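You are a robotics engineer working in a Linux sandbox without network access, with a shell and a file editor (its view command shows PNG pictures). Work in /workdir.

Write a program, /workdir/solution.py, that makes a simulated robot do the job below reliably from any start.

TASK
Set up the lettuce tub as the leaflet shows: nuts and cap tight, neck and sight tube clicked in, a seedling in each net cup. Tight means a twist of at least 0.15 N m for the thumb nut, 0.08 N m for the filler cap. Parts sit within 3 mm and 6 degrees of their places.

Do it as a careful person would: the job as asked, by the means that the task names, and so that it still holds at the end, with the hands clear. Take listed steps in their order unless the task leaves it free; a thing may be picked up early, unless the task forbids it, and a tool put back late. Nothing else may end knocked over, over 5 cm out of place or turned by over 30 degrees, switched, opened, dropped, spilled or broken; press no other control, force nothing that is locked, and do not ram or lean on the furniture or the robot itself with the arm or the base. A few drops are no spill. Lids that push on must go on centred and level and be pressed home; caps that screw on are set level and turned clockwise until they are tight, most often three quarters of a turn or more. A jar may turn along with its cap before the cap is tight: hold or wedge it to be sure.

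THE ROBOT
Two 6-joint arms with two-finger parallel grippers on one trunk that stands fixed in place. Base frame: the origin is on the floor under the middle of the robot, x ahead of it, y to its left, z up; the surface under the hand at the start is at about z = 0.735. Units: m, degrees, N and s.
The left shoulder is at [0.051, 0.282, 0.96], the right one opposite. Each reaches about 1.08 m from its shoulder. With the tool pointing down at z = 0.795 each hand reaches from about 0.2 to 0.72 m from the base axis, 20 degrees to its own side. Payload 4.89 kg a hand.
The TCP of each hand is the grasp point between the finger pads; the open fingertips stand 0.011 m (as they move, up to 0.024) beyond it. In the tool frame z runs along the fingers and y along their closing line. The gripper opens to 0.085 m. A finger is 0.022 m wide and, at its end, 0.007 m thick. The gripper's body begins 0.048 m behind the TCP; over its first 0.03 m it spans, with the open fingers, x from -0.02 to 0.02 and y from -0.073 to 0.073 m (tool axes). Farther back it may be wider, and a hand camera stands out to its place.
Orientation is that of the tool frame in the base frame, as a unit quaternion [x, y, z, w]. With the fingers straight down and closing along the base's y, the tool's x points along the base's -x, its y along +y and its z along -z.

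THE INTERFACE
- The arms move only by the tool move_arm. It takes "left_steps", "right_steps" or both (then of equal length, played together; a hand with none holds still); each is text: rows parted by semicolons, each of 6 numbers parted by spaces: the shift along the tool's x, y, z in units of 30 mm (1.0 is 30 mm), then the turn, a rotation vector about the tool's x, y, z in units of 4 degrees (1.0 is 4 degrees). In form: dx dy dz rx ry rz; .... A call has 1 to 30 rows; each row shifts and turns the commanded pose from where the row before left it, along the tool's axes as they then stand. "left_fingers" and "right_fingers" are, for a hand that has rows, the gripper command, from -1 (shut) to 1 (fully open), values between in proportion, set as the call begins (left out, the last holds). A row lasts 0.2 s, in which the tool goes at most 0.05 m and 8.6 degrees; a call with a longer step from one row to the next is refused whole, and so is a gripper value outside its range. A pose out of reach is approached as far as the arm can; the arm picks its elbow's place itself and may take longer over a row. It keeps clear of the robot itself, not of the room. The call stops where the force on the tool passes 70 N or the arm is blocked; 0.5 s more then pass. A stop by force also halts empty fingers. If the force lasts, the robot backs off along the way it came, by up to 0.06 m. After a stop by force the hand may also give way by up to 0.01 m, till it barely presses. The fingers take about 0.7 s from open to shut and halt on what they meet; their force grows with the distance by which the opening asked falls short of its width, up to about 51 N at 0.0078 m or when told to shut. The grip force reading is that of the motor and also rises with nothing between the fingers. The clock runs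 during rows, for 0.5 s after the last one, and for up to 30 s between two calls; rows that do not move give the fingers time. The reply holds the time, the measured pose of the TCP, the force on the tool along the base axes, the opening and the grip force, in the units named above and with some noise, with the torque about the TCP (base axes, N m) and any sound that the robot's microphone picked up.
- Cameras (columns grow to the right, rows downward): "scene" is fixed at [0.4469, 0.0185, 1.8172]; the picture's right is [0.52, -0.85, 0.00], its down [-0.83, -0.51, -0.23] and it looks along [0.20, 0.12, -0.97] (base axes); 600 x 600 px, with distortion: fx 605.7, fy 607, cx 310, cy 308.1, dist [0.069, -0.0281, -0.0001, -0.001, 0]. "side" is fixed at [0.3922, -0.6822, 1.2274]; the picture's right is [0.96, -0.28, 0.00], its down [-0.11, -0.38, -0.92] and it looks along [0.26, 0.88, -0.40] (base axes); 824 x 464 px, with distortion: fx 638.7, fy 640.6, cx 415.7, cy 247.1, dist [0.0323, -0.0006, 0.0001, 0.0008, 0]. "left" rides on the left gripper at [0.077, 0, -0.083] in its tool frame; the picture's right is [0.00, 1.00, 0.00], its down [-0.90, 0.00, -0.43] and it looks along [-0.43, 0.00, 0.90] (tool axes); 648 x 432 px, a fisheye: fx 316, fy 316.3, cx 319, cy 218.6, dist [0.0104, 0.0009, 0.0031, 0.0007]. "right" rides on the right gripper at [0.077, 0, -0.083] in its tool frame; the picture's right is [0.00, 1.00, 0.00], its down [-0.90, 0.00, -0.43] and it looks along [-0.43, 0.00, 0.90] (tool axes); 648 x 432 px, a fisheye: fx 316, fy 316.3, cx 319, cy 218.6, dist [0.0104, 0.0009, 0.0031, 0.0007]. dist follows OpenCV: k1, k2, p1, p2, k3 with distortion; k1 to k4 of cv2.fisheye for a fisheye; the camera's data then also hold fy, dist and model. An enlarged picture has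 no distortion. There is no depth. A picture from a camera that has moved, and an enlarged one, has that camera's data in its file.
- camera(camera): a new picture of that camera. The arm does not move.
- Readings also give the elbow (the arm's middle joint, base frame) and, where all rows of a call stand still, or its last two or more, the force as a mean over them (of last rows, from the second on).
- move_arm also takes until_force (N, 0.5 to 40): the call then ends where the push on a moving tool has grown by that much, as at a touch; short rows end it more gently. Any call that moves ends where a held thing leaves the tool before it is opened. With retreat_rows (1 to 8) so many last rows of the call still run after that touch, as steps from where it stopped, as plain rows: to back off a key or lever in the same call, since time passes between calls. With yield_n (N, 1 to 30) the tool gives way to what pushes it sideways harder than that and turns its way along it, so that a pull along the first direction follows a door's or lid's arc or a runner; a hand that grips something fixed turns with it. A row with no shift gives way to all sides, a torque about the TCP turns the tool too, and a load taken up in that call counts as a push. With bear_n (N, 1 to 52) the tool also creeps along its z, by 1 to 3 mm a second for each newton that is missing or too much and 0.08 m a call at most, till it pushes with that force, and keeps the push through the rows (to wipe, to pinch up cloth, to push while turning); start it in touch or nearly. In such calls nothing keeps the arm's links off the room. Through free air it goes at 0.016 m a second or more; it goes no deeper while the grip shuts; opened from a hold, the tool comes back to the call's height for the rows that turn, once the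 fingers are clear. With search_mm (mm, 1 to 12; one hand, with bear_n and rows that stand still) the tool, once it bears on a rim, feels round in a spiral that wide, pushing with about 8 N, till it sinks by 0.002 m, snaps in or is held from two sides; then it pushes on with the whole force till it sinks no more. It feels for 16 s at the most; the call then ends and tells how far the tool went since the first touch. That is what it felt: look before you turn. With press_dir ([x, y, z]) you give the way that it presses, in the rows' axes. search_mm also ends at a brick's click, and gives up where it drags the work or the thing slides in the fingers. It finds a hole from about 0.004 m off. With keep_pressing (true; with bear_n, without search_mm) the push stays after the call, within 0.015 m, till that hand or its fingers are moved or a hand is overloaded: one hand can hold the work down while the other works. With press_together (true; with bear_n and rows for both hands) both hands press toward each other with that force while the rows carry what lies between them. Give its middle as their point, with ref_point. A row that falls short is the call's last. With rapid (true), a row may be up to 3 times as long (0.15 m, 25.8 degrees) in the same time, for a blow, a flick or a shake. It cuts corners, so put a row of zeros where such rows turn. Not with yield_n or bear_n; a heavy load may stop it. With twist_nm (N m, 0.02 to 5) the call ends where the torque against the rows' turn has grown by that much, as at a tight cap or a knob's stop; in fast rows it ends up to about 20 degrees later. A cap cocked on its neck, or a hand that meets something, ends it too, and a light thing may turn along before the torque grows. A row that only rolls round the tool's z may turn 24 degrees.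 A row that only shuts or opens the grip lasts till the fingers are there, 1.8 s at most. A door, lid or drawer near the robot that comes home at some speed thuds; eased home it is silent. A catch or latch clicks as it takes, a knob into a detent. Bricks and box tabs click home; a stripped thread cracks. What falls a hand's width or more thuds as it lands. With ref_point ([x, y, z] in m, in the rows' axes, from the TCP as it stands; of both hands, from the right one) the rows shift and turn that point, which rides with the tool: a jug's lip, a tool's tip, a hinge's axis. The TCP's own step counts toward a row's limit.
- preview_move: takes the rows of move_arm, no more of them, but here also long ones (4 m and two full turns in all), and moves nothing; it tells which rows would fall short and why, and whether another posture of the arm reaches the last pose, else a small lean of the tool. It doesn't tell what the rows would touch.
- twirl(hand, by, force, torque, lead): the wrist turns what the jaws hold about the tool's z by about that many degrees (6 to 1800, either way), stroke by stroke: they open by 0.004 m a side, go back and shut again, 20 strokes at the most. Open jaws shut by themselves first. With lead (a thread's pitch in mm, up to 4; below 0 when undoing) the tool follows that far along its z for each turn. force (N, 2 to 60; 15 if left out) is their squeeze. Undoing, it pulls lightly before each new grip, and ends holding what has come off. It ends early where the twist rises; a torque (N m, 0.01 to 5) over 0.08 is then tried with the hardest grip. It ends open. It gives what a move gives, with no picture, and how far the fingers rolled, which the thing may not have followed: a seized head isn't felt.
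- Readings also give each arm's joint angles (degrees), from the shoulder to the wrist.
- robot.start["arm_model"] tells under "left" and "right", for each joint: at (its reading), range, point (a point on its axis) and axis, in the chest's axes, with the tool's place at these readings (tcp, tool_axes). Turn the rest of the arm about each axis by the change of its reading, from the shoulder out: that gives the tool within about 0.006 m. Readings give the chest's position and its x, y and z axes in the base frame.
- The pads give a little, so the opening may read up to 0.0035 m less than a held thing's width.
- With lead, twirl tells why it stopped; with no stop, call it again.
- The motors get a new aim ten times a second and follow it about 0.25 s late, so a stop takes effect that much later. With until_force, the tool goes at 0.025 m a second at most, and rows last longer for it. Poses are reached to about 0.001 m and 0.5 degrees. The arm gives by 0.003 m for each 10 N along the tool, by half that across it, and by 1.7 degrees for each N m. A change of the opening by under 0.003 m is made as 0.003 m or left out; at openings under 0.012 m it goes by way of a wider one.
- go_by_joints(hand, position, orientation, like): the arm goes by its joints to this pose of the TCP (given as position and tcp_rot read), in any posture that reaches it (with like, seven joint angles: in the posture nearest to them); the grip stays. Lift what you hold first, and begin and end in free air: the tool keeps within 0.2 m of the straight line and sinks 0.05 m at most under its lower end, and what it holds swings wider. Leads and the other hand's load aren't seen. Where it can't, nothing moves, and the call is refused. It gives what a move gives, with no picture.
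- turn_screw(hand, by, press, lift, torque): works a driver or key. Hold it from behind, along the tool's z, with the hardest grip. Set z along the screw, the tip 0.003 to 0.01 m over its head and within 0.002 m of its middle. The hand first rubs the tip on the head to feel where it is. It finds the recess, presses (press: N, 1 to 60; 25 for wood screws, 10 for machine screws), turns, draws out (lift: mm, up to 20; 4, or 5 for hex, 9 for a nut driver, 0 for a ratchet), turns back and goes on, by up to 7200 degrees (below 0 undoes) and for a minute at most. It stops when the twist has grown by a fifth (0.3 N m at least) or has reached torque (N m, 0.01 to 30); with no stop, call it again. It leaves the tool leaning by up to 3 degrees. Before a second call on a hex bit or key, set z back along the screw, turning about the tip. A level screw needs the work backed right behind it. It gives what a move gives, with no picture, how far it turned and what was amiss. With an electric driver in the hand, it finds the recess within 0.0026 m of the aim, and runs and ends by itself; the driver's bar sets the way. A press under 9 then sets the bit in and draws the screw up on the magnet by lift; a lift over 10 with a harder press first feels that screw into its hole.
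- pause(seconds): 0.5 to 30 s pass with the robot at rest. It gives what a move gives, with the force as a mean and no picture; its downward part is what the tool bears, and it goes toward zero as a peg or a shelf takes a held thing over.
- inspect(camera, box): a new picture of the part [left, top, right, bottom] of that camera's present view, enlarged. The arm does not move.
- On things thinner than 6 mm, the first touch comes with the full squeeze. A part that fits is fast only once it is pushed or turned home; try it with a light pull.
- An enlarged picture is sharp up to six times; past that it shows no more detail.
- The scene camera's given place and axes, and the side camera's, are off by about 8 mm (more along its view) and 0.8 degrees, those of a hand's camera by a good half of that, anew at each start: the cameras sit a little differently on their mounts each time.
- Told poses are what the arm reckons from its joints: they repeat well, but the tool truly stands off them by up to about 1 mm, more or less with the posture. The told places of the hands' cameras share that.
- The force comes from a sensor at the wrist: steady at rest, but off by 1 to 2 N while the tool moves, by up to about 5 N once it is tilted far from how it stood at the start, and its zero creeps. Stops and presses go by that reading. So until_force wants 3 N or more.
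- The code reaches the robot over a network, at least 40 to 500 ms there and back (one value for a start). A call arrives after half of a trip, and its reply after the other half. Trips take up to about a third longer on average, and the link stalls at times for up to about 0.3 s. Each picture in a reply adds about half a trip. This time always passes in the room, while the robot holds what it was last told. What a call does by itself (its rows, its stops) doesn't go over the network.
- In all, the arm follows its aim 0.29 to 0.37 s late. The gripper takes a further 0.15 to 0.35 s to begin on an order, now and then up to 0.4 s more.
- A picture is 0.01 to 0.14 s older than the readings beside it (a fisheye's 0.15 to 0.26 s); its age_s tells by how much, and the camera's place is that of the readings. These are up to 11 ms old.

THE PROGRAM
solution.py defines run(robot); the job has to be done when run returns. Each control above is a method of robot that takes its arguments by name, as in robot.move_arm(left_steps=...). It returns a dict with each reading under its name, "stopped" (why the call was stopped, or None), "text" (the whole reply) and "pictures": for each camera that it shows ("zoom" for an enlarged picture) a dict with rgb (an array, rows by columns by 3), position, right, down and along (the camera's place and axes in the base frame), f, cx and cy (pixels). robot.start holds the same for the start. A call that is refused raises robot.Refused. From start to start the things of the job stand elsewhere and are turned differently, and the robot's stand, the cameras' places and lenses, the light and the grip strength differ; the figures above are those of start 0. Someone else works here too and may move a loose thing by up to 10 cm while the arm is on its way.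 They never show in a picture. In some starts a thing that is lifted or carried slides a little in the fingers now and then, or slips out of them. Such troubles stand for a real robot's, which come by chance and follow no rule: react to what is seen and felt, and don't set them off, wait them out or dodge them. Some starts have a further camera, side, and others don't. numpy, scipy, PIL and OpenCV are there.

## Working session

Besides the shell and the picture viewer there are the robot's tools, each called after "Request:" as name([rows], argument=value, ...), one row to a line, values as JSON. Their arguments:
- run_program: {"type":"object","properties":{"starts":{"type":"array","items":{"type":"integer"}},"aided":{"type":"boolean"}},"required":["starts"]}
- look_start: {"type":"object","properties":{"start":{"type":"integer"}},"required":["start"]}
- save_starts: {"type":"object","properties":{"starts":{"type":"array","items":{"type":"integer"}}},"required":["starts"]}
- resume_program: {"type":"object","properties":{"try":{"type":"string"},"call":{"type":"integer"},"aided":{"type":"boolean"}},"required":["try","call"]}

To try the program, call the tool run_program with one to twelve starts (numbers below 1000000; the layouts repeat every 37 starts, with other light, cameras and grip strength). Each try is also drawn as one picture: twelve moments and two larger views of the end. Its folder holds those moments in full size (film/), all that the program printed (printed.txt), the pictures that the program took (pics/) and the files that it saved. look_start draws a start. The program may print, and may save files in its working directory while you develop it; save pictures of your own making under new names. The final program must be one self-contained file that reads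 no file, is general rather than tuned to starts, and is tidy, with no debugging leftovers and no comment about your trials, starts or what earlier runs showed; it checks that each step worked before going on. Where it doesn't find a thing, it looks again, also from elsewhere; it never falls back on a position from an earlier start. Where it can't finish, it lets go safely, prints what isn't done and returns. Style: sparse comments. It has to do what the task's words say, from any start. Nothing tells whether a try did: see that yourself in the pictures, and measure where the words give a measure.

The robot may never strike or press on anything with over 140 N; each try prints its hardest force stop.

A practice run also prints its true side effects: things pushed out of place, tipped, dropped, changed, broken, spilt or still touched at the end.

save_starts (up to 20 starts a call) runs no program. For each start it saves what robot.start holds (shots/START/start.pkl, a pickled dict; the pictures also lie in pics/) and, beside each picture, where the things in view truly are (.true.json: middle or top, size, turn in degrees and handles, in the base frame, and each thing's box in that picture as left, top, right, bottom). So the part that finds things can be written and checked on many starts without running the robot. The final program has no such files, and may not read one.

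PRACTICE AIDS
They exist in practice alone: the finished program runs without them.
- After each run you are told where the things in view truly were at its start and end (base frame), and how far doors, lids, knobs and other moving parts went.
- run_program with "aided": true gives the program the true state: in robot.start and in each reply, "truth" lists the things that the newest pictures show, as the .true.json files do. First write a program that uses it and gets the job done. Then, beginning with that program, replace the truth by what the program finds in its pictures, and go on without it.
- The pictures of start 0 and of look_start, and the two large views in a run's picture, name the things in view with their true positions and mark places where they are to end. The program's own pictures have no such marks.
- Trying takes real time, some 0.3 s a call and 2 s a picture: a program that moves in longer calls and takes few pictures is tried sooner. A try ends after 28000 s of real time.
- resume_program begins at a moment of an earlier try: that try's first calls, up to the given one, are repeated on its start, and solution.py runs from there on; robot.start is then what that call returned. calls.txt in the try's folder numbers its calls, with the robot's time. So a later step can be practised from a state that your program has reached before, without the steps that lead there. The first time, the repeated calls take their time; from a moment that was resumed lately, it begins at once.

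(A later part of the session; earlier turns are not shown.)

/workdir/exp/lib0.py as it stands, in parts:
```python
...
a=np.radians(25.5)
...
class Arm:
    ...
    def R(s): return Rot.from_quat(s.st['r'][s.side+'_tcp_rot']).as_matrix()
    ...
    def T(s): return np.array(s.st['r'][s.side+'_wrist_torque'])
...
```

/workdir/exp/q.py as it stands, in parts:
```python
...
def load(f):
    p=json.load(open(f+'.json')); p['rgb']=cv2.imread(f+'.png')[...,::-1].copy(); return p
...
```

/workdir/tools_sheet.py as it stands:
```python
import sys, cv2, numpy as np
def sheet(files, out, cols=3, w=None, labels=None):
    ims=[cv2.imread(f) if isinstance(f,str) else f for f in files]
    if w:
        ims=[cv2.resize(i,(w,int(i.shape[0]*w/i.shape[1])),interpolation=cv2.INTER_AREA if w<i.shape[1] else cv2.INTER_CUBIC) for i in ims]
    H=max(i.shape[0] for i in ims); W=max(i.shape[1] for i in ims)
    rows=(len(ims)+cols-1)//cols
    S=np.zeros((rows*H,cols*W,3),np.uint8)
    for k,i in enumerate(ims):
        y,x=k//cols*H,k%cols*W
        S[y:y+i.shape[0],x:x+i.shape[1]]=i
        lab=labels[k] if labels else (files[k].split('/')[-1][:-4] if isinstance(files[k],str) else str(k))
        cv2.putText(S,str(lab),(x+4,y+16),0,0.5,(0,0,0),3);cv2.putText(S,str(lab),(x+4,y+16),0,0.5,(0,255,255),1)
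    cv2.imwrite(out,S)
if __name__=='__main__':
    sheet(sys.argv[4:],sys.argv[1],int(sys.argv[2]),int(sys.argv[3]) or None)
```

View /workdir/start0/pics/000_scene.png

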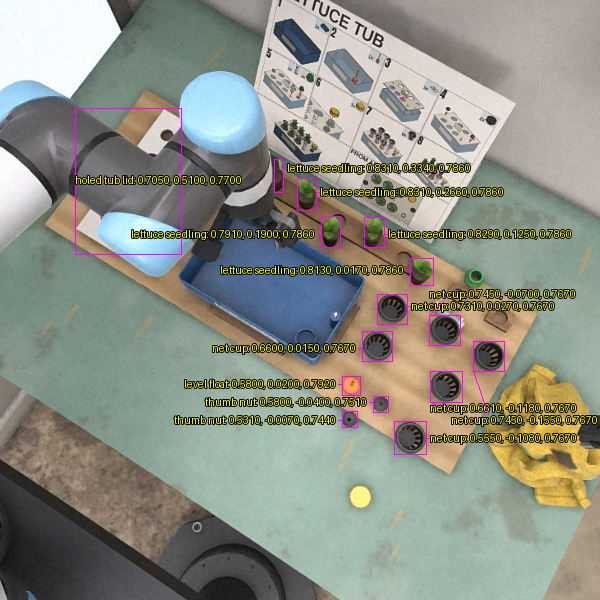

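```bash
cd /workdir && ls shots/0/pics runs/005_start0 runs/005_start0/pics runs/006_start0/pics && cat exp/cal2.py && cat shots/0/pics/*scene.true.json | head -c 1500
```

```text
runs/005_start0:
calls.txt
film
film.png
log.pkl
pics
printed.txt
solution.py

runs/005_start0/pics:
000_left.json
000_left.png
000_right.json
000_right.png
000_scene.json
000_scene.png
000_side.json
000_side.png
001_left.json
001_left.png
004_left.json
004_left.png
005_zoom.json
005_zoom.png
008_left.json
008_left.png
009_zoom.json
009_zoom.png
013_left.json
013_left.png
014_zoom.json
014_zoom.png
016_left.json
016_left.png
017_zoom.json
017_zoom.png
020_left.json
020_left.png
021_zoom.json
021_zoom.png
023_left.json
023_left.png
024_zoom.json
024_zoom.png
028_left.json
028_left.png
029_zoom.json
029_zoom.png
034_left.json
034_left.png
035_zoom.json
035_zoom.png
038_left.json
038_left.png
039_zoom.json
039_zoom.png
041_left.json
041_left.png
042_zoom.json
042_zoom.png
044_left.json
044_left.png
045_zoom.json
045_zoom.png

runs/006_start0/pics:
000_left.json
000_left.png
000_right.json
000_right.png
000_scene.json
000_scene.png
000_side.json
000_side.png
004_zoom.json
004_zoom.png
005_zoom.json
005_zoom.png
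007_zoom.json
007_zoom.png
008_zoom.json
008_zoom.png
011_zoom.json
011_zoom.png
012_zoom.json
012_zoom.png
013_zoom.json
013_zoom.png
014_zoom.json
014_zoom.png
018_zoom.json
018_zoom.png
019_zoom.json
019_zoom.png
021_zoom.json
021_zoom.png
022_zoom.json
022_zoom.png
025_zoom.json
025_zoom.png
029_zoom.json
029_zoom.png
030_zoom.json
030_zoom.png
031_zoom.json
031_zoom.png
032_zoom.json
032_zoom.png
033_zoom.json
033_zoom.png
037_zoom.json
037_zoom.png
041_zoom.json
041_zoom.png
046_zoom.json
046_zoom.png
051_zoom.json
051_zoom.png
052_zoom.json
052_zoom.png
053_zoom.json
053_zoom.png
058_zoom.json
058_zoom.png
059_zoom.json
059_zoom.png
060_zoom.json
060_zoom.png
063_zoom.json
063_zoom.png
064_zoom.json
064_zoom.png
065_zoom.json
065_zoom.png
070_zoom.json
070_zoom.png
071_zoom.json
071_zoom.png
072_left.json
072_left.png
076_zoom.json
076_zoom.png
077_left.json
077_left.png
082_zoom.json
082_zoom.png
084_zoom.json
084_zoom.png
087_zoom.json
087_zoom.png
089_zoom.json
089_zoom.png
091_zoom.json
091_zoom.png

shots/0/pics:
000_left.json
000_left.png
000_left.true.json
000_right.json
000_right.png
000_right.true.json
000_scene.json
000_scene.png
000_scene.true.json
000_side.json
000_side.png
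000_side.true.json
import sys; sys.path.insert(0,'exp')
from vis0 import *
L=pickle.load(open('runs/005_start0/log.pkl','rb'))
L2=pickle.load(open('runs/006_start0/log.pkl','rb'))
V=[View(l['pic']) for l in L if l['tag']=='lid']+[View(L2[33]['pic'])]
th=np.linspace(0,2*np.pi,48,endpoint=False)
def pts(x):
    s,c0,pit,row,nx,ny,tx,ty,r1,r2,r3,r4=x[12:24]/1000
    h=np.array([[s,0,r1],[-s,0,r1],[nx,ny,r2],[tx,ty,r3]]+[[c0+k*pit,g*row,r4] for k in(-1,0,1) for g in(-1,1)])
    C=np.stack([h[:,0:1]+h[:,2:3]*np.cos(th),h[:,1:2]+h[:,2:3]*np.sin(th),np.zeros((len(h),len(th)))],-1).reshape(-1,3)
    N=np.tile(np.stack([np.cos(th),np.sin(th),0*th],-1),(len(h),1))
    t=np.linspace(-.95,.95,30); a,b=x[24:26]/1000
    for g in(-1,1):
        C=np.r_[C,np.c_[t*0+g*a,t*b,0*t],np.c_[t*a,t*0+g*b,0*t]]; N=np.r_[N,np.tile([-g,0,0],(30,1)),np.tile([0,-g,0],(30,1))]
    R=rv([0,0,x[11]]); return C@R.T+[x[9],x[10],x[6]],N@R.T
def setv(x):
    for v in V:
        v.set(x[:6]); v.c=np.array([v.pic['cx'],v.pic['cy']])+(x[7] if v.model else x[8])
x=np.r_[np.load('tmp/fix0_left.npy'),0.76,-.5,-.5,0.7055,0.5096,-0.005,128,-26,62,46,100,52,100,-52,3.4,12,7.4,21,142,87]
for reach in (6,4,3,2,2):
    setv(x); C,N=pts(x); obs=[]
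    for v in V:
        uv=v.project(C); T=v.project(C+1e-4*np.cross(N,[0,0,1]))-uv; n=unit(T[:,::-1]*[1,-1]); n*=np.sign(((v.project(C+1e-4*N)-uv)*n).sum(1))[:,None]
        e,s=find_edges(v,uv,n,reach,1)
        near=((v.p-C)*N).sum(1)>0
        obs.append((e,n,(s>6)&near))
    def res(x):
        setv(x); C,N=pts(x)
        return np.concatenate([((v.project(C[ok])-e[ok])*n[ok]).sum(1) for v,(e,n,ok) in zip(V,obs)]+[(x[7:9]+.5)*1000])
    r=least_squares(res,x,loss='cauchy',f_scale=reach/6,x_scale='jac'); x=r.x
    print(reach,np.median(np.abs(r.fun)),x[:3]*1000,np.degrees(x[3:6]),x[6:12])
print(x[12:])
np.save('tmp/fix0_left.npy',x[:6])
{"time_s": 0.0, "things": [{"name": "level float", "centre": [0.58, 0.02, 0.792], "size": [0.03, 0.03, 0.097], "yaw": -90.0, "tilt": 0, "foot_top_z": [0.744, 0.841], "box": [342, 376, 360, 395]}, {"name": "holed tub lid", "centre": [0.705, 0.51, 0.77], "size": [0.284, 0.174, 0.028], "yaw": 0.0, "tilt": 0, "foot_top_z": [0.756, 0.784], "box": [75, 108, 181, 254]}, {"name": "net cup", "centre": [0.66, 0.015, 0.767], "size": [0.052, 0.049, 0.046], "yaw": -90.0, "tilt": 0, "foot_top_z": [0.744, 0.79], "box": [362, 331, 392, 361]}, {"name": "lettuce seedling", "centre": [0.83, 0.404, 0.786], "size": [0.041, 0.034, 0.084], "yaw": -90.0, "tilt": 0, "foot_top_z": [0.744, 0.828]}, {"name": "net cup", "centre": [0.661, -0.118, 0.767], "size": [0.052, 0.049, 0.046], "yaw": 124.0, "tilt": 0, "foot_top_z": [0.744, 0.79], "box": [430, 371, 462, 402]}, {"name": "lettuce seedling", "centre": [0.831, 0.334, 0.786], "size": [0.041, 0.034, 0.084], "yaw": -23.0, "tilt": 0, "foot_top_z": [0.744, 0.828], "box": [274, 159, 283, 192]}, {"name": "net cup", "centre": [0.555, -0.108, 0.767], "size": [0.052, 0.049, 0.046], "yaw": -1.0, "tilt": 0, "foot_top_z": [0.744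, 0.79], "box": [394, 421, 426, 454]}, {"name": "lettuce seedling", "centre": [0.831, 0.266, 0.786], "size": [0.041, 0.034, 0.084], "yaw": 44.0, "tilt": 0, "foot_top_z": [0.744, 0.828], "box": [297, 178, 316, 210]}, {"name": "net cup", "centre": [0.731, 0.027, 0.767], "size": [0.052, 0.049, 0.046], "yaw": 25.0, "tilt": 0, "foot_top_z": [0.74
```

```bash
cd /workdir && python3 -c "
import pickle,cv2
from tools_sheet import sheet
L=pickle.load(open('runs/006_start0/log.pkl','rb'))
print([(i,l['tag']) for i,l in enumerate(L)])
ims=[l['pic']['rgb'][...,::-1].copy() for l in L]
sheet(ims,'tmp/a.png',7,260,labels=[f'{i} '+l['tag'] for i,l in enumerate(L)])
"
```

```text
[(0, 'tub'), (1, 'stud'), (2, 'stud'), (3, 'ring'), (4, 'tub'), (5, 'stud'), (6, 'stud'), (7, 'ring'), (8, 'tub'), (9, 'stud'), (10, 'stud'), (11, 'ring'), (12, 'stud'), (13, 'float'), (14, 'nut'), (15, 'nut2'), (16, 'cup'), (17, 'seed'), (18, 'cup'), (19, 'cap'), (20, 'cap'), (21, 'nut'), (22, 'float'), (23, 'cup'), (24, 'tube'), (25, 'neck'), (26, 'seed'), (27, 'neck'), (28, 'seed'), (29, 'tube'), (30, 'seed'), (31, 'seed'), (32, 'over'), (33, 'lid'), (34, 'over'), (35, 'hand'), (36, 'hand'), (37, 'hand'), (38, 'hand'), (39, 'hand')]
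```

View /workdir/tmp/a.png

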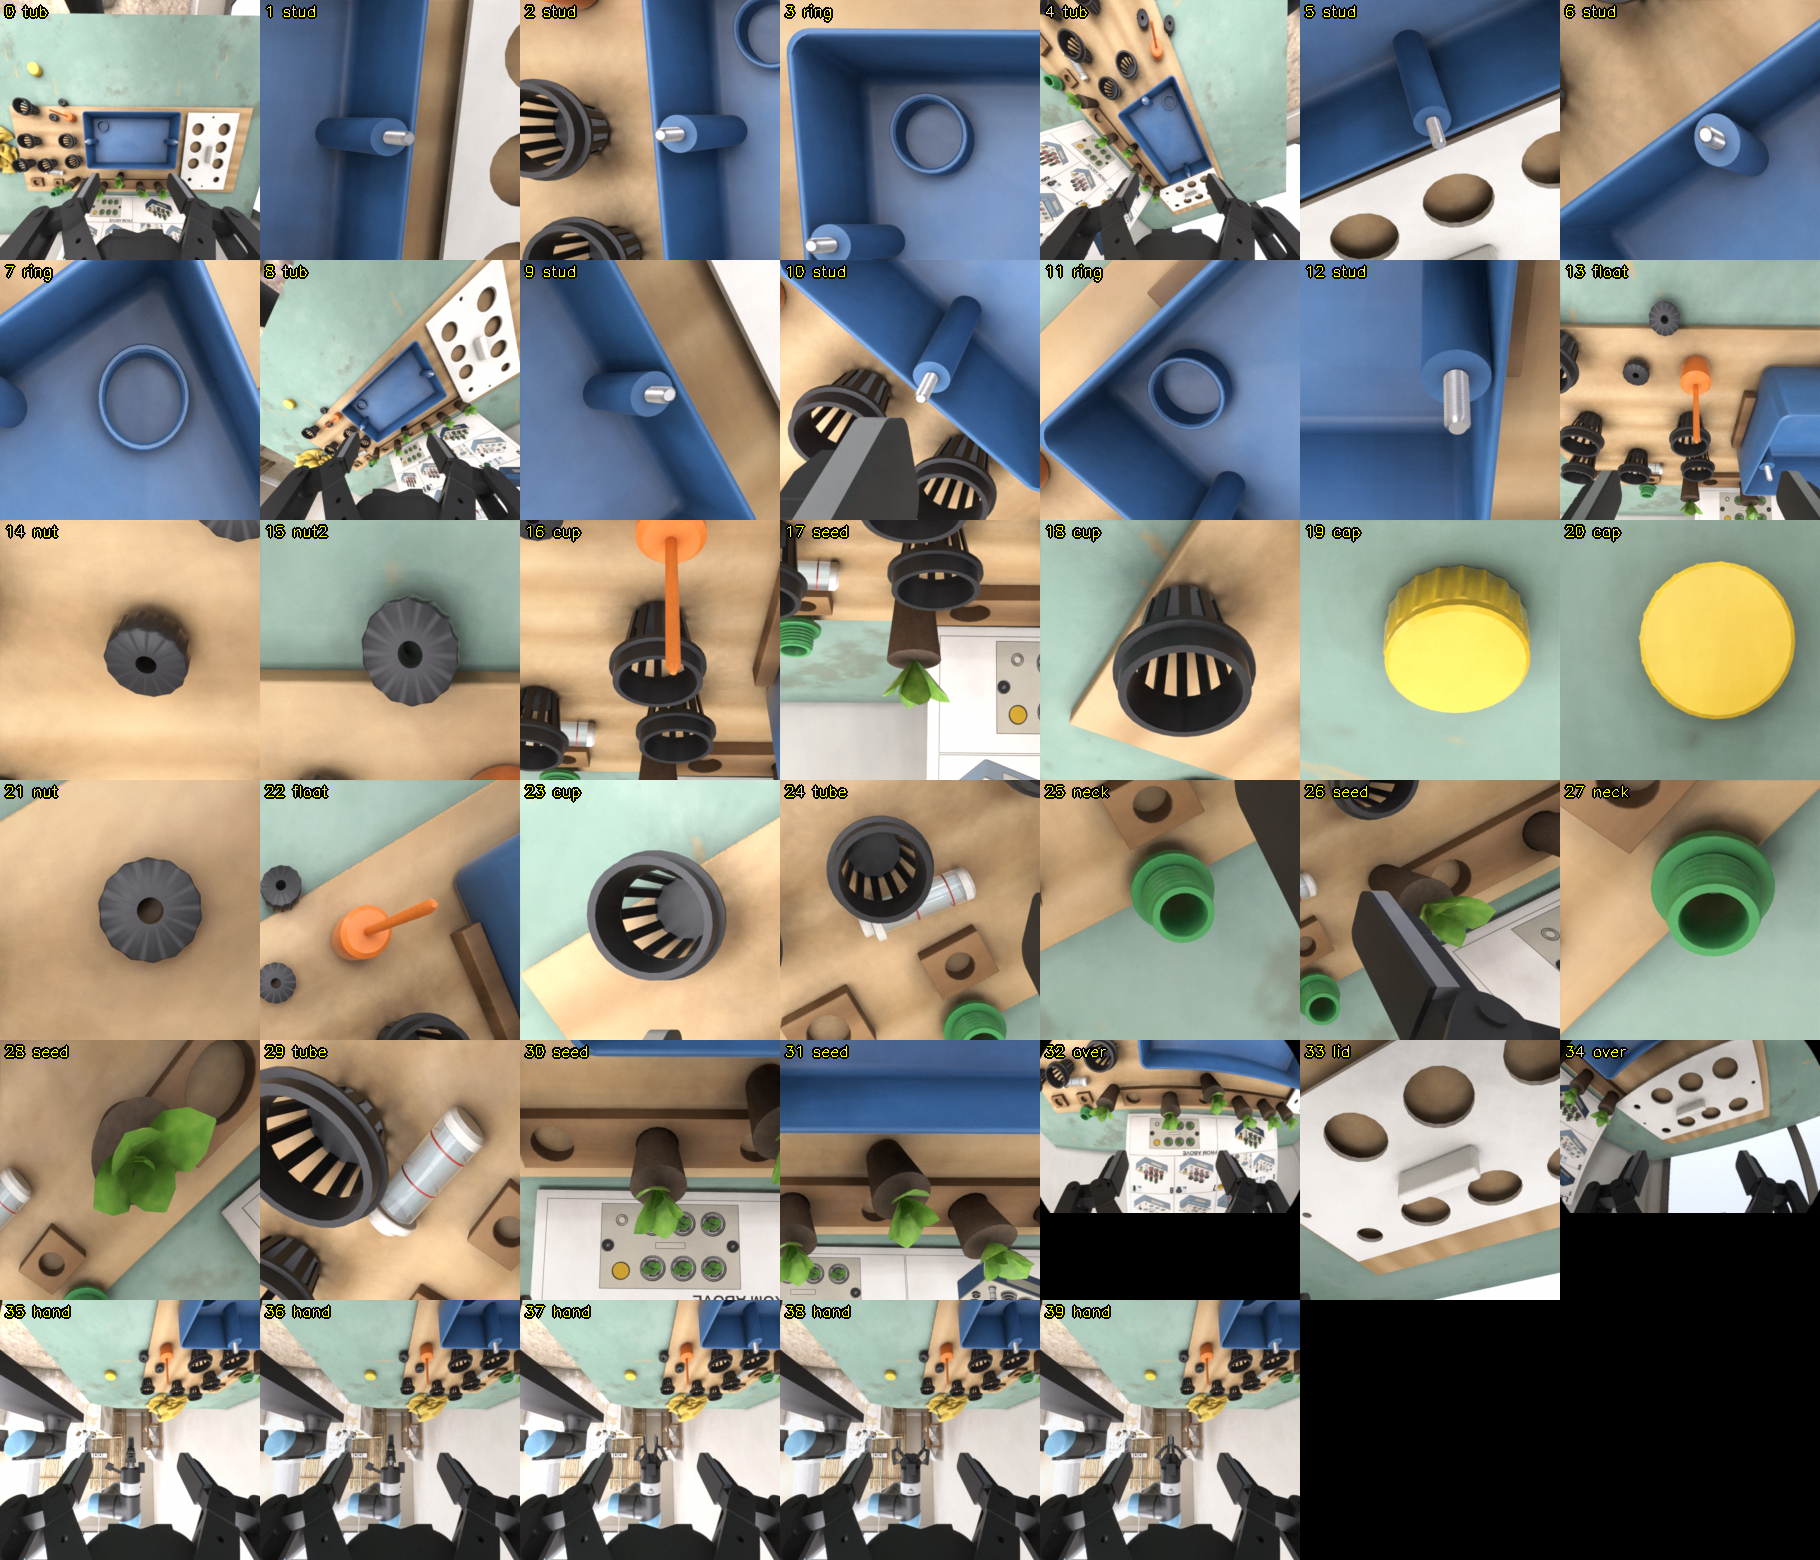

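```bash
cd /workdir && python3 -c "
import pickle,numpy as np
np.set_printoptions(precision=4,suppress=True,linewidth=160)
s=pickle.load(open('shots/0/start.pkl','rb'))
print([k for k in s])
for side in('left','right'):
    m=s['arm_model'][side]
    for k,v in m.items():
        if k=='joints':
            for j in v: print(j)
        else: print(k,v)
for i in range(12):
    s=pickle.load(open(f'shots/{i}/start.pkl','rb'))
    print(i,s['left_position'],s['right_position'],s['chest position'],s['chest axes'][0],list(s['pictures']))
"; grep -l "asin\|arcsin" exp/*.py
```

```text
['stopped', 'text', 'clock', 'left_position', 'left_tcp_rot', 'left_ft_force', 'left_wrist_torque', 'left_gripper_width', 'left_grasp_force', 'left_joint angles', 'left_elbow', 'right_position', 'right_tcp_rot', 'right_ft_force', 'right_wrist_torque', 'right_gripper_width', 'right_grasp_force', 'right_joint angles', 'right_elbow', 'chest position', 'chest axes', 'pictures', 'arm_model']
at [3.51, 18.44, 0.0, 84.42, 102.88, 89.98, 3.55]
range [[-170.0, 170.0], [-95.0, 112.0], [0.0, 0.0], [2.0, 164.0], [-66.0, 273.0], [-170.0, 170.0], [-175.0, 175.0]]
point [[0.06, 0.42, 0.0], [0.0515, 0.2823, 0.0], [0.0515, 0.2823, 0.0], [0.1938, 0.4048, 0.4032], [0.5752, 0.3814, 0.3159], [0.5674, 0.2546, 0.3159], [0.6673, 0.2484, 0.2159]]
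axis [[0.0, 0.0, -1.0], [0.0613, 0.9981, 0.0], [0.0, 0.0, 0.0], [0.0613, 0.9981, 0.0], [-0.0613, -0.9981, 0.0], [0.9981, -0.0613, 0.0002], [-0.0002, 0.0003, 1.0]]
slides [False, False, False, False, False, False, False]
tcp [0.6673, 0.2484, 0.0738]
tool_axes [[-1.0, -0.0007, -0.0002], [-0.0007, 1.0, -0.0003], [0.0002, -0.0003, -1.0]]
at [-0.61, 11.24, 0.0, 85.51, 96.74, 90.0, -0.59]
range [[-170.0, 170.0], [-95.0, 112.0], [0.0, 0.0], [2.0, 164.0], [-66.0, 273.0], [-170.0, 170.0], [-175.0, 175.0]]
point [[0.06, -0.42, 0.0], [0.0615, -0.282, 0.0], [0.0615, -0.282, 0.0], [0.1429, -0.4139, 0.4169], [0.5321, -0.418, 0.3708], [0.5335, -0.291, 0.3708], [0.6335, -0.2921, 0.2708]]
axis [[0.0, 0.0, 1.0], [0.0106, 0.9999, 0.0], [0.0, 0.0, 0.0], [0.0106, 0.9999, 0.0], [-0.0106, -0.9999, 0.0], [-0.9999, 0.0106, 0.0001], [-0.0001, 0.0, -1.0]]
slides [False, False, False, False, False, False, False]
tcp [0.6335, -0.2921, 0.1287]
tool_axes [[-1.0, 0.0003, 0.0001], [0.0003, 1.0, 0.0], [-0.0001, 0.0, -1.0]]
0 [0.6673, 0.2484, 1.0338] [0.6333, -0.2922, 1.0889] [-0.0001, 0.0001, 0.96] [1.0, -0.0002, 0.0] ['scene', 'right', 'left', 'side']
1 [0.5293, 0.1846, 1.059] [0.6802, -0.4228, 1.032] [0.0001, -0.0001, 0.9599] [1.0, 0.0, 0.0] ['scene', 'right', 'left', 'side']
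2 [0.5556, 0.0722, 1.0869] [0.658, -0.4566, 1.0882] [0.0, -0.0, 0.9599] [1.0, -0.0002, 0.0] ['scene', 'right', 'left', 'side']
3 [0.6592, 0.3357, 1.0296] [0.5667, -0.2011, 1.0382] [-0.0001, 0.0, 0.9599] [1.0, -0.0002, 0.0] ['scene', 'right', 'left', 'side']
4 [0.53, 0.1832, 1.1005] [0.7053, -0.3232, 1.0183] [-0.0, -0.0, 0.9599] [1.0, -0.0002, 0.0] ['scene', 'right', 'left', 'side']
5 [0.5894, 0.1471, 1.0546] [0.6204, -0.3656, 0.9983] [0.0, 0.0, 0.9599] [1.0, 0.0, 0.0] ['scene', 'right', 'left', 'side']
6 [0.5418, 0.1444, 1.0655] [0.6059, -0.3561, 1.0492] [0.0, 0.0002, 0.96] [1.0, -0.0002, 0.0] ['scene', 'right', 'left', 'side']
7 [0.5482, 0.3311, 1.0836] [0.665, -0.1858, 1.0439] [-0.0001, -0.0001, 0.9599] [1.0, -0.0002, 0.0] ['scene', 'right', 'left', 'side']
8 [0.5426, 0.1412, 1.0411] [0.6126, -0.4244, 1.0928] [0.0, -0.0001, 0.9599] [1.0, 0.0, 0.0] ['scene', 'right', 'left', 'side']
9 [0.5671, 0.2761, 0.9958] [0.6126, -0.2842, 1.0274] [0.0001, 0.0, 0.96] [1.0, -0.0002, 0.0] ['scene', 'right', 'left', 'side']
10 [0.5942, 0.324, 1.0705] [0.5218, -0.2043, 1.0054] [0.0, 0.0001, 0.96] [1.0, -0.0002, 0.0] ['scene', 'right', 'left', 'side']
11 [0.6479, 0.2099, 1.0592] [0.5375, -0.2863, 1.0552] [0.0001, -0.0, 0.9601] [1.0, 0.0, 0.0] ['scene', 'right', 'left', 'side']
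```

```bash
cd /workdir && python3 -c "
import pickle,numpy as np
from scipy.spatial.transform import Rotation as Rot
np.set_printoptions(precision=4,suppress=True,linewidth=160)
for i in range(12):
    s=pickle.load(open(f'shots/{i}/start.pkl','rb'))
    for side in('left','right'):
        P=s['pictures'][side]; R=Rot.from_quat(s[side+'_tcp_rot']).as_matrix(); p=np.array(s[side+'_position'])
        print(i,side,R.T@(P['position']-p),R.T@P['along'],R.T@P['right'],P['f'],P['cx'],P['cy'],P['rgb'].shape)
L=pickle.load(open('runs/006_start0/log.pkl','rb'))
for l in L[:8]:
    P=l['pic'];R=l['R']; print(l['tag'],R.T@P['along'],R.T@P['right'],P['f'],P['cx'],P['cy'],[k for k in P])
"; grep inspect runs/006_start0/calls.txt | head -8
```

```text
0 left [ 0.0768 -0.0011 -0.0829] [-0.431   0.0005  0.9024] [-0.0002  1.     -0.0007] 316.0 319.0 218.6 (432, 648, 3)
0 right [ 0.0777 -0.0003 -0.0832] [-0.4305  0.0003  0.9026] [-0.0013  1.     -0.0009] 316.0 319.0 218.6 (432, 648, 3)
1 left [ 0.0761  0.0001 -0.0829] [-0.4296  0.0005  0.903 ] [-0.0006  1.     -0.0008] 316.0 319.0 218.6 (432, 648, 3)
1 right [ 0.0763 -0.0005 -0.0834] [-0.4294  0.0001  0.9031] [-0.0015  1.     -0.0009] 316.0 319.0 218.6 (432, 648, 3)
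2 left [ 0.0778 -0.0003 -0.0831] [-0.43   -0.0012  0.9028] [-0.001   1.      0.0008] 316.0 319.0 218.6 (432, 648, 3)
2 right [ 0.0772  0.0006 -0.0832] [-0.4308  0.0003  0.9025] [ 0.0004  1.     -0.0001] 316.0 319.0 218.6 (432, 648, 3)
3 left [ 0.0761 -0.0008 -0.083 ] [-0.4294  0.0007  0.9031] [ 0.0004  1.     -0.0006] 316.0 319.0 218.6 (432, 648, 3)
3 right [ 0.0775 -0.0006 -0.0831] [-0.4311  0.0007  0.9023] [ 0.0001  1.     -0.0007] 316.0 319.0 218.6 (432, 648, 3)
4 left [ 0.0764 -0.001  -0.0828] [-0.43    0.0001  0.9028] [0.0007 1.     0.0003] 316.0 319.0 218.6 (432, 648, 3)
4 right [ 0.0774 -0.0007 -0.0834] [-0.429  -0.0006  0.9033] [-0.0007  1.      0.0004] 316.0 319.0 218.6 (432, 648, 3)
5 left [ 0.0764  0.0006 -0.0829] [-0.4311  0.0006  0.9023] [-0.0001  1.     -0.0007] 316.0 319.0 218.6 (432, 648, 3)
5 right [ 0.0762 -0.0004 -0.0832] [-0.4316  0.0009  0.9021] [-0.0006  1.     -0.0014] 316.0 319.0 218.6 (432, 648, 3)
6 left [ 0.0777  0.0003 -0.0831] [-0.4306 -0.0005  0.9025] [-0.0012  1.     -0.0001] 316.0 319.0 218.6 (432, 648, 3)
6 right [ 0.0768  0.0008 -0.0833] [-0.4298 -0.0006  0.9029] [-0.0007  1.      0.0003] 316.0 319.0 218.6 (432, 648, 3)
7 left [ 0.0775  0.0005 -0.0831] [-0.43    0.0015  0.9028] [ 0.0012  1.     -0.0011] 316.0 319.0 218.6 (432, 648, 3)
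7 right [ 0.0766  0.0007 -0.0832] [-0.4306  0.0005  0.9026] [0.0016 1.     0.0003] 316.0 319.0 218.6 (432, 648, 3)
8 left [ 0.0769  0.0005 -0.0828] [-0.4302 -0.0018  0.9028] [-0.0023  1.      0.0008] 316.0 319.0 218.6 (432, 648, 3)
8 right [ 0.076   0.0004 -0.0834] [-0.4302 -0.0025  0.9028] [-0.002   1.      0.0019] 316.0 319.0 218.6 (432, 648, 3)
9 left [ 0.076   0.0001 -0.083 ] [-0.4288 -0.0006  0.9034] [0.0005 1.     0.0009] 316.0 319.0 218.6 (432, 648, 3)
9 right [ 0.0768 -0.0008 -0.0835] [-0.4298  0.0004  0.9029] [0.0011 1.     0.0002] 316.0 319.0 218.6 (432, 648, 3)
10 left [ 0.0765  0.0007 -0.083 ] [-0.4307 -0.0011  0.9025] [0.0002 1.     0.0013] 316.0 319.0 218.6 (432, 648, 3)
10 right [ 0.076  -0.0002 -0.0836] [-0.4309 -0.0014  0.9024] [0.0003 1.     0.0017] 316.0 319.0 218.6 (432, 648, 3)
11 left [ 0.0775 -0.0006 -0.0831] [-0.4295 -0.001   0.903 ] [0.0005 1.     0.0013] 316.0 319.0 218.6 (432, 648, 3)
11 right [ 0.0781  0.0003 -0.0837] [-0.4293 -0.0004  0.9032] [0.     1.     0.0004] 316.0 319.0 218.6 (432, 648, 3)
tub [-0.4293  0.0015  0.9031] [ 0.0004  1.     -0.0014] 223.8 323.8 388.1 ['position', 'right', 'down', 'along', 'f', 'cx', 'cy', 'age_s', 'rgb']
stud [-0.4293  0.0015  0.9031] [ 0.0003  1.     -0.0014] 1472.5 -410.7 563.9 ['position', 'right', 'down', 'along', 'f', 'cx', 'cy', 'age_s', 'rgb']
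stud [-0.4293  0.0015  0.9031] [ 0.0004  1.     -0.0014] 1459.1 1069.6 562.8 ['position', 'right', 'down', 'along', 'f', 'cx', 'cy', 'age_s', 'rgb']
ring [-0.4293  0.0015  0.9031] [ 0.0004  1.     -0.0014] 1576.5 855.6 857.8 ['position', 'right', 'down', 'along', 'f', 'cx', 'cy', 'age_s', 'rgb']
tub [-0.4315  0.0013  0.9022] [-0.0006  1.     -0.0017] 223.8 321.6 388.3 ['position', 'right', 'down', 'along', 'f', 'cx', 'cy', 'age_s', 'rgb']
stud [-0.4314  0.0014  0.9022] [-0.0006  1.     -0.0017] 1741.2 -44.5 -54.2 ['position', 'right', 'down', 'along', 'f', 'cx', 'cy', 'age_s', 'rgb']
stud [-0.4314  0.0014  0.9022] [-0.0007  1.     -0.0017] 1460.6 780.9 1246.6 ['position', 'right', 'down', 'along', 'f', 'cx', 'cy', 'age_s', 'rgb']
ring [-0.4314  0.0014  0.9023] [-0.0006  1.     -0.0018] 1609.7 354.4 1308.1 ['position', 'right', 'down', 'along', 'f', 'cx', 'cy', 'age_s', 'rgb']
4 4.7 s inspect
5 5.0 s inspect
6 5.3 s inspect
7 5.6 s inspect
10 9.4 s inspect
11 9.7 s inspect
12 10.0 s inspect
13 10.3 s inspect
```

```bash
cd /workdir && python3 -c "
import pickle,numpy as np
np.set_printoptions(precision=2,suppress=True,linewidth=160)
for run in ('005','006','009'):
  L=pickle.load(open(f'runs/{run}_start0/log.pkl','rb'))
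  for l in L[::2]:
    P=l['pic'];R=l['R']; print(run,l['tag'],l['cam'],1000*R.T@(np.array(P['position'])-l['p']),R.T@P['along']*1000,l['p'],np.array(l['q']))
" | head -60
```

```text
005 fing left [ 77.   -0.9 -82.7] [-430.4    0.3  902.7] [0.67 0.25 1.03] [  3.5  18.4   0.   84.4 102.9  90.    3.5]
005 lid left [ 76.74  -1.   -83.16] [-432.01    1.21  901.9 ] [0.72 0.51 0.95] [-17.1  37.6   0.   64.8  83.1  96.1 -16. ]
005 lid left [ 77.72  -0.48 -83.24] [-428.52    1.75  903.54] [0.71 0.53 0.95] [-27.7  27.1   0.   83.8 101.5  72.4  60.8]
005 lid left [ 76.19  -0.06 -82.95] [-430.52   -0.49  902.58] [0.71 0.49 0.95] [ -11.2   25.1    0.    90.8  119.8  109.7 -101.8]
005 lid left [ 76.67  -0.47 -82.42] [-430.97   -0.75  902.44] [0.68 0.53 0.9 ] [-22.4  25.4   0.   95.3 120.5  89.9 -67.5]
005 lid left [ 77.22  -0.39 -82.8 ] [-430.98   -0.14  902.4 ] [0.68 0.49 0.9 ] [-18.6  24.6   0.   96.6 121.2  90.   26.6]
005 lid left [ 77.    -1.43 -82.87] [-430.09    1.2   902.7 ] [0.69 0.51 0.87] [-20.4  27.3   0.   97.1 124.8  90.  -20.4]
005 lid left [ 77.27   0.64 -83.07] [-429.98   -1.89  902.79] [0.72 0.5  0.95] [-21.5  23.1   0.   92.6 121.9  82.2 128.9]
005 fing left [ 76.51  -0.54 -83.07] [-429.01   -1.1   903.31] [0.55 0.3  1.  ] [ -1.5   2.7   0.  108.7 111.7  90.2  -1.2]
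005 fing left [ 76.61  -0.54 -83.07] [-429.01   -1.1   903.31] [0.55 0.3  1.  ] [ -1.5   2.7   0.  108.7 111.7  90.2  -1.2]
005 fing left [ 76.51  -0.54 -83.07] [-429.11   -1.1   903.31] [0.55 0.3  1.  ] [ -1.5   2.7   0.  108.7 111.7  90.2  -1.2]
005 fing left [ 76.51  -0.54 -83.07] [-429.11   -1.1   903.31] [0.55 0.3  1.  ] [ -1.5   2.7   0.  108.7 111.7  90.2  -1.2]
006 tub left [ 76.55  -1.19 -83.58] [-429.26    1.5   903.14] [0.7  0.23 0.99] [ 4.5 33.7  0.  65.8 84.5 88.7  4.3]
006 stud left [ 76.55  -1.09 -83.58] [-429.26    1.5   903.14] [0.7  0.23 0.99] [ 4.5 33.7  0.  65.8 84.5 88.7  4.3]
006 tub left [ 77.64  -0.63 -82.7 ] [-431.55    1.32  902.15] [0.66 0.22 0.99] [  6.3  19.4   0.   89.2 108.8  90.3  66.3]
006 stud left [ 77.64  -0.63 -82.7 ] [-431.41    1.36  902.15] [0.66 0.22 0.99] [  6.3  19.4   0.   89.2 108.8  90.3  66.3]
006 tub left [ 76.29  -0.42 -82.9 ] [-430.58    0.47  902.49] [0.65 0.24 0.99] [  4.6  18.4   0.   90.6 108.9  89.8 -35.3]
006 stud left [ 76.29  -0.42 -82.9 ] [-430.65    0.53  902.49] [0.65 0.24 0.99] [  4.6  18.4   0.   90.6 108.9  89.8 -35.3]
006 stud left [ 77.09  -0.91 -82.98] [-430.52   -0.53  902.67] [0.64 0.36 0.91] [ -8.4  14.3   0.  121.7 160.8  86.7  -7.7]
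006 nut left [ 76.7   -0.81 -82.7 ] [-431.19   -0.13  902.22] [0.55 0.02 0.9 ] [ 31.9  23.2   0.  111.1 156.  103.   29.6]
006 cup left [ 76.66  -0.81 -82.79] [-431.33   -0.14  902.17] [0.55 0.02 0.9 ] [ 31.9  23.2   0.  111.1 156.  103.   29.6]
006 cup left [ 76.02  -0.54 -82.73] [-429.16    0.02  903.27] [ 0.54 -0.09  0.87] [ 31.3  31.    0.  104.1 157.5  78.3 -26.5]
006 cap left [ 76.19  -0.59 -83.11] [-430.6     1.12  902.52] [ 0.45 -0.13  0.82] [ 44.5  42.9   0.   76.2 104.2  94.2 -14.8]
006 float left [ 76.47  -0.6  -82.71] [-431.33    1.23  902.18] [ 0.62 -0.06  0.85] [30.3 49.2  0.  59.8 94.2 89.7  0.2]
006 tube left [ 75.89  -0.86 -83.07] [-429.47    0.28  903.18] [ 0.72 -0.08  0.9 ] [27.8 75.4  0.   1.1 59.6 90.8 -2.1]
006 seed left [ 75.86  -0.72 -83.08] [-429.2     0.35  903.26] [ 0.72 -0.08  0.9 ] [27.8 75.4  0.   1.1 59.6 90.8 -2.1]
006 seed left [ 76.08  -0.32 -82.71] [-429.79   -0.88  902.87] [ 0.84 -0.05  0.88] [ 19.8  56.7   0.   49.9 124.   80.  -28.8]
006 seed left [ 77.04  -0.71 -82.85] [-431.     -0.63  902.34] [0.79 0.12 0.91] [ 14.2  37.4   0.   85.4 147.   96.3  12.8]
006 over left [ 77.04  -0.61 -82.85] [-431.     -0.63  902.34] [0.79 0.12 0.91] [ 14.2  37.4   0.   85.4 147.   96.3  12.8]
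006 over left [ 77.57   0.05 -83.27] [-432.3    -3.24  901.67] [0.67 0.44 0.91] [ -5.8  21.8   0.  111.7 152.1 113.8  50.6]
006 hand left [ 76.39  -0.15 -82.44] [-428.15    0.34  903.7 ] [0.5  0.15 1.  ] [  -8.3    1.     0.   124.4  114.    35.7 -103.7]
006 hand left [ 76.39  -0.15 -82.44] [-428.23    0.34  903.65] [0.5  0.15 1.  ] [  -8.3    1.     0.   124.4  114.    35.7 -103.7]
009 in right [ 76.95   1.13 -83.33] [-430.38    0.25  902.54] [0.71 0.13 0.85] [ 31.1  58.5   0.   45.3 104.   89.9 -58.8]
009 held right [ 77.53   0.36 -83.16] [-431.61   -0.86  901.92] [ 0.43 -0.09  0.96] [ 26.3   4.1   0.  113.7 117.9  90.1 -33.7]
009 left right [ 77.24  -0.41 -83.29] [-429.07    0.57  903.25] [0.71 0.13 0.92] [31.3 55.6  0.  39.8 95.8 90.8 45. ]
009 left left [ 76.61  -1.03 -83.14] [-431.53    0.18  902.03] [0.71 0.19 0.92] [  8.1  30.9   0.   84.2 114.9  90.1   8.3]
009 left left [ 76.5   -1.12 -83.4 ] [-429.9     1.37  902.9 ] [0.71 0.26 0.92] [  2.7  28.6   0.   88.1 116.6  89.9   2.6]
009 left left [ 76.46  -1.05 -83.35] [-430.8    -0.26  902.45] [0.71 0.19 0.92] [  8.1  30.4   0.   83.7 114.   90.2   8. ]
009 left left [ 76.53  -0.85 -83.45] [-429.79    1.05  902.87] [0.71 0.25 0.93] [  2.6  27.9   0.   87.5 115.5  89.7   2.8]
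009 tube left [ 78.03  -0.1  -83.07] [-430.92   -0.5   902.41] [ 0.78 -0.04  0.92] [ 11.3  50.3   0.   61.4 114.7  44.9  94.2]
009 tube left [ 76.67  -0.99 -82.97] [-430.39    0.14  902.55] [0.59 0.13 0.88] [ 21.4  27.7   0.  127.3 198.5 104.3  15.2]
```

```bash
cd /workdir && python3 -c "
import cv2
from tools_sheet import sheet
f=[f'shots/{i}/pics/000_{c}.png' for i in range(12) for c in ('left','right')]
sheet(f,'tmp/a.png',6,324,labels=[x.split('/')[1]+x[-10:-4] for x in f])
"
```

```text
(no output)
```

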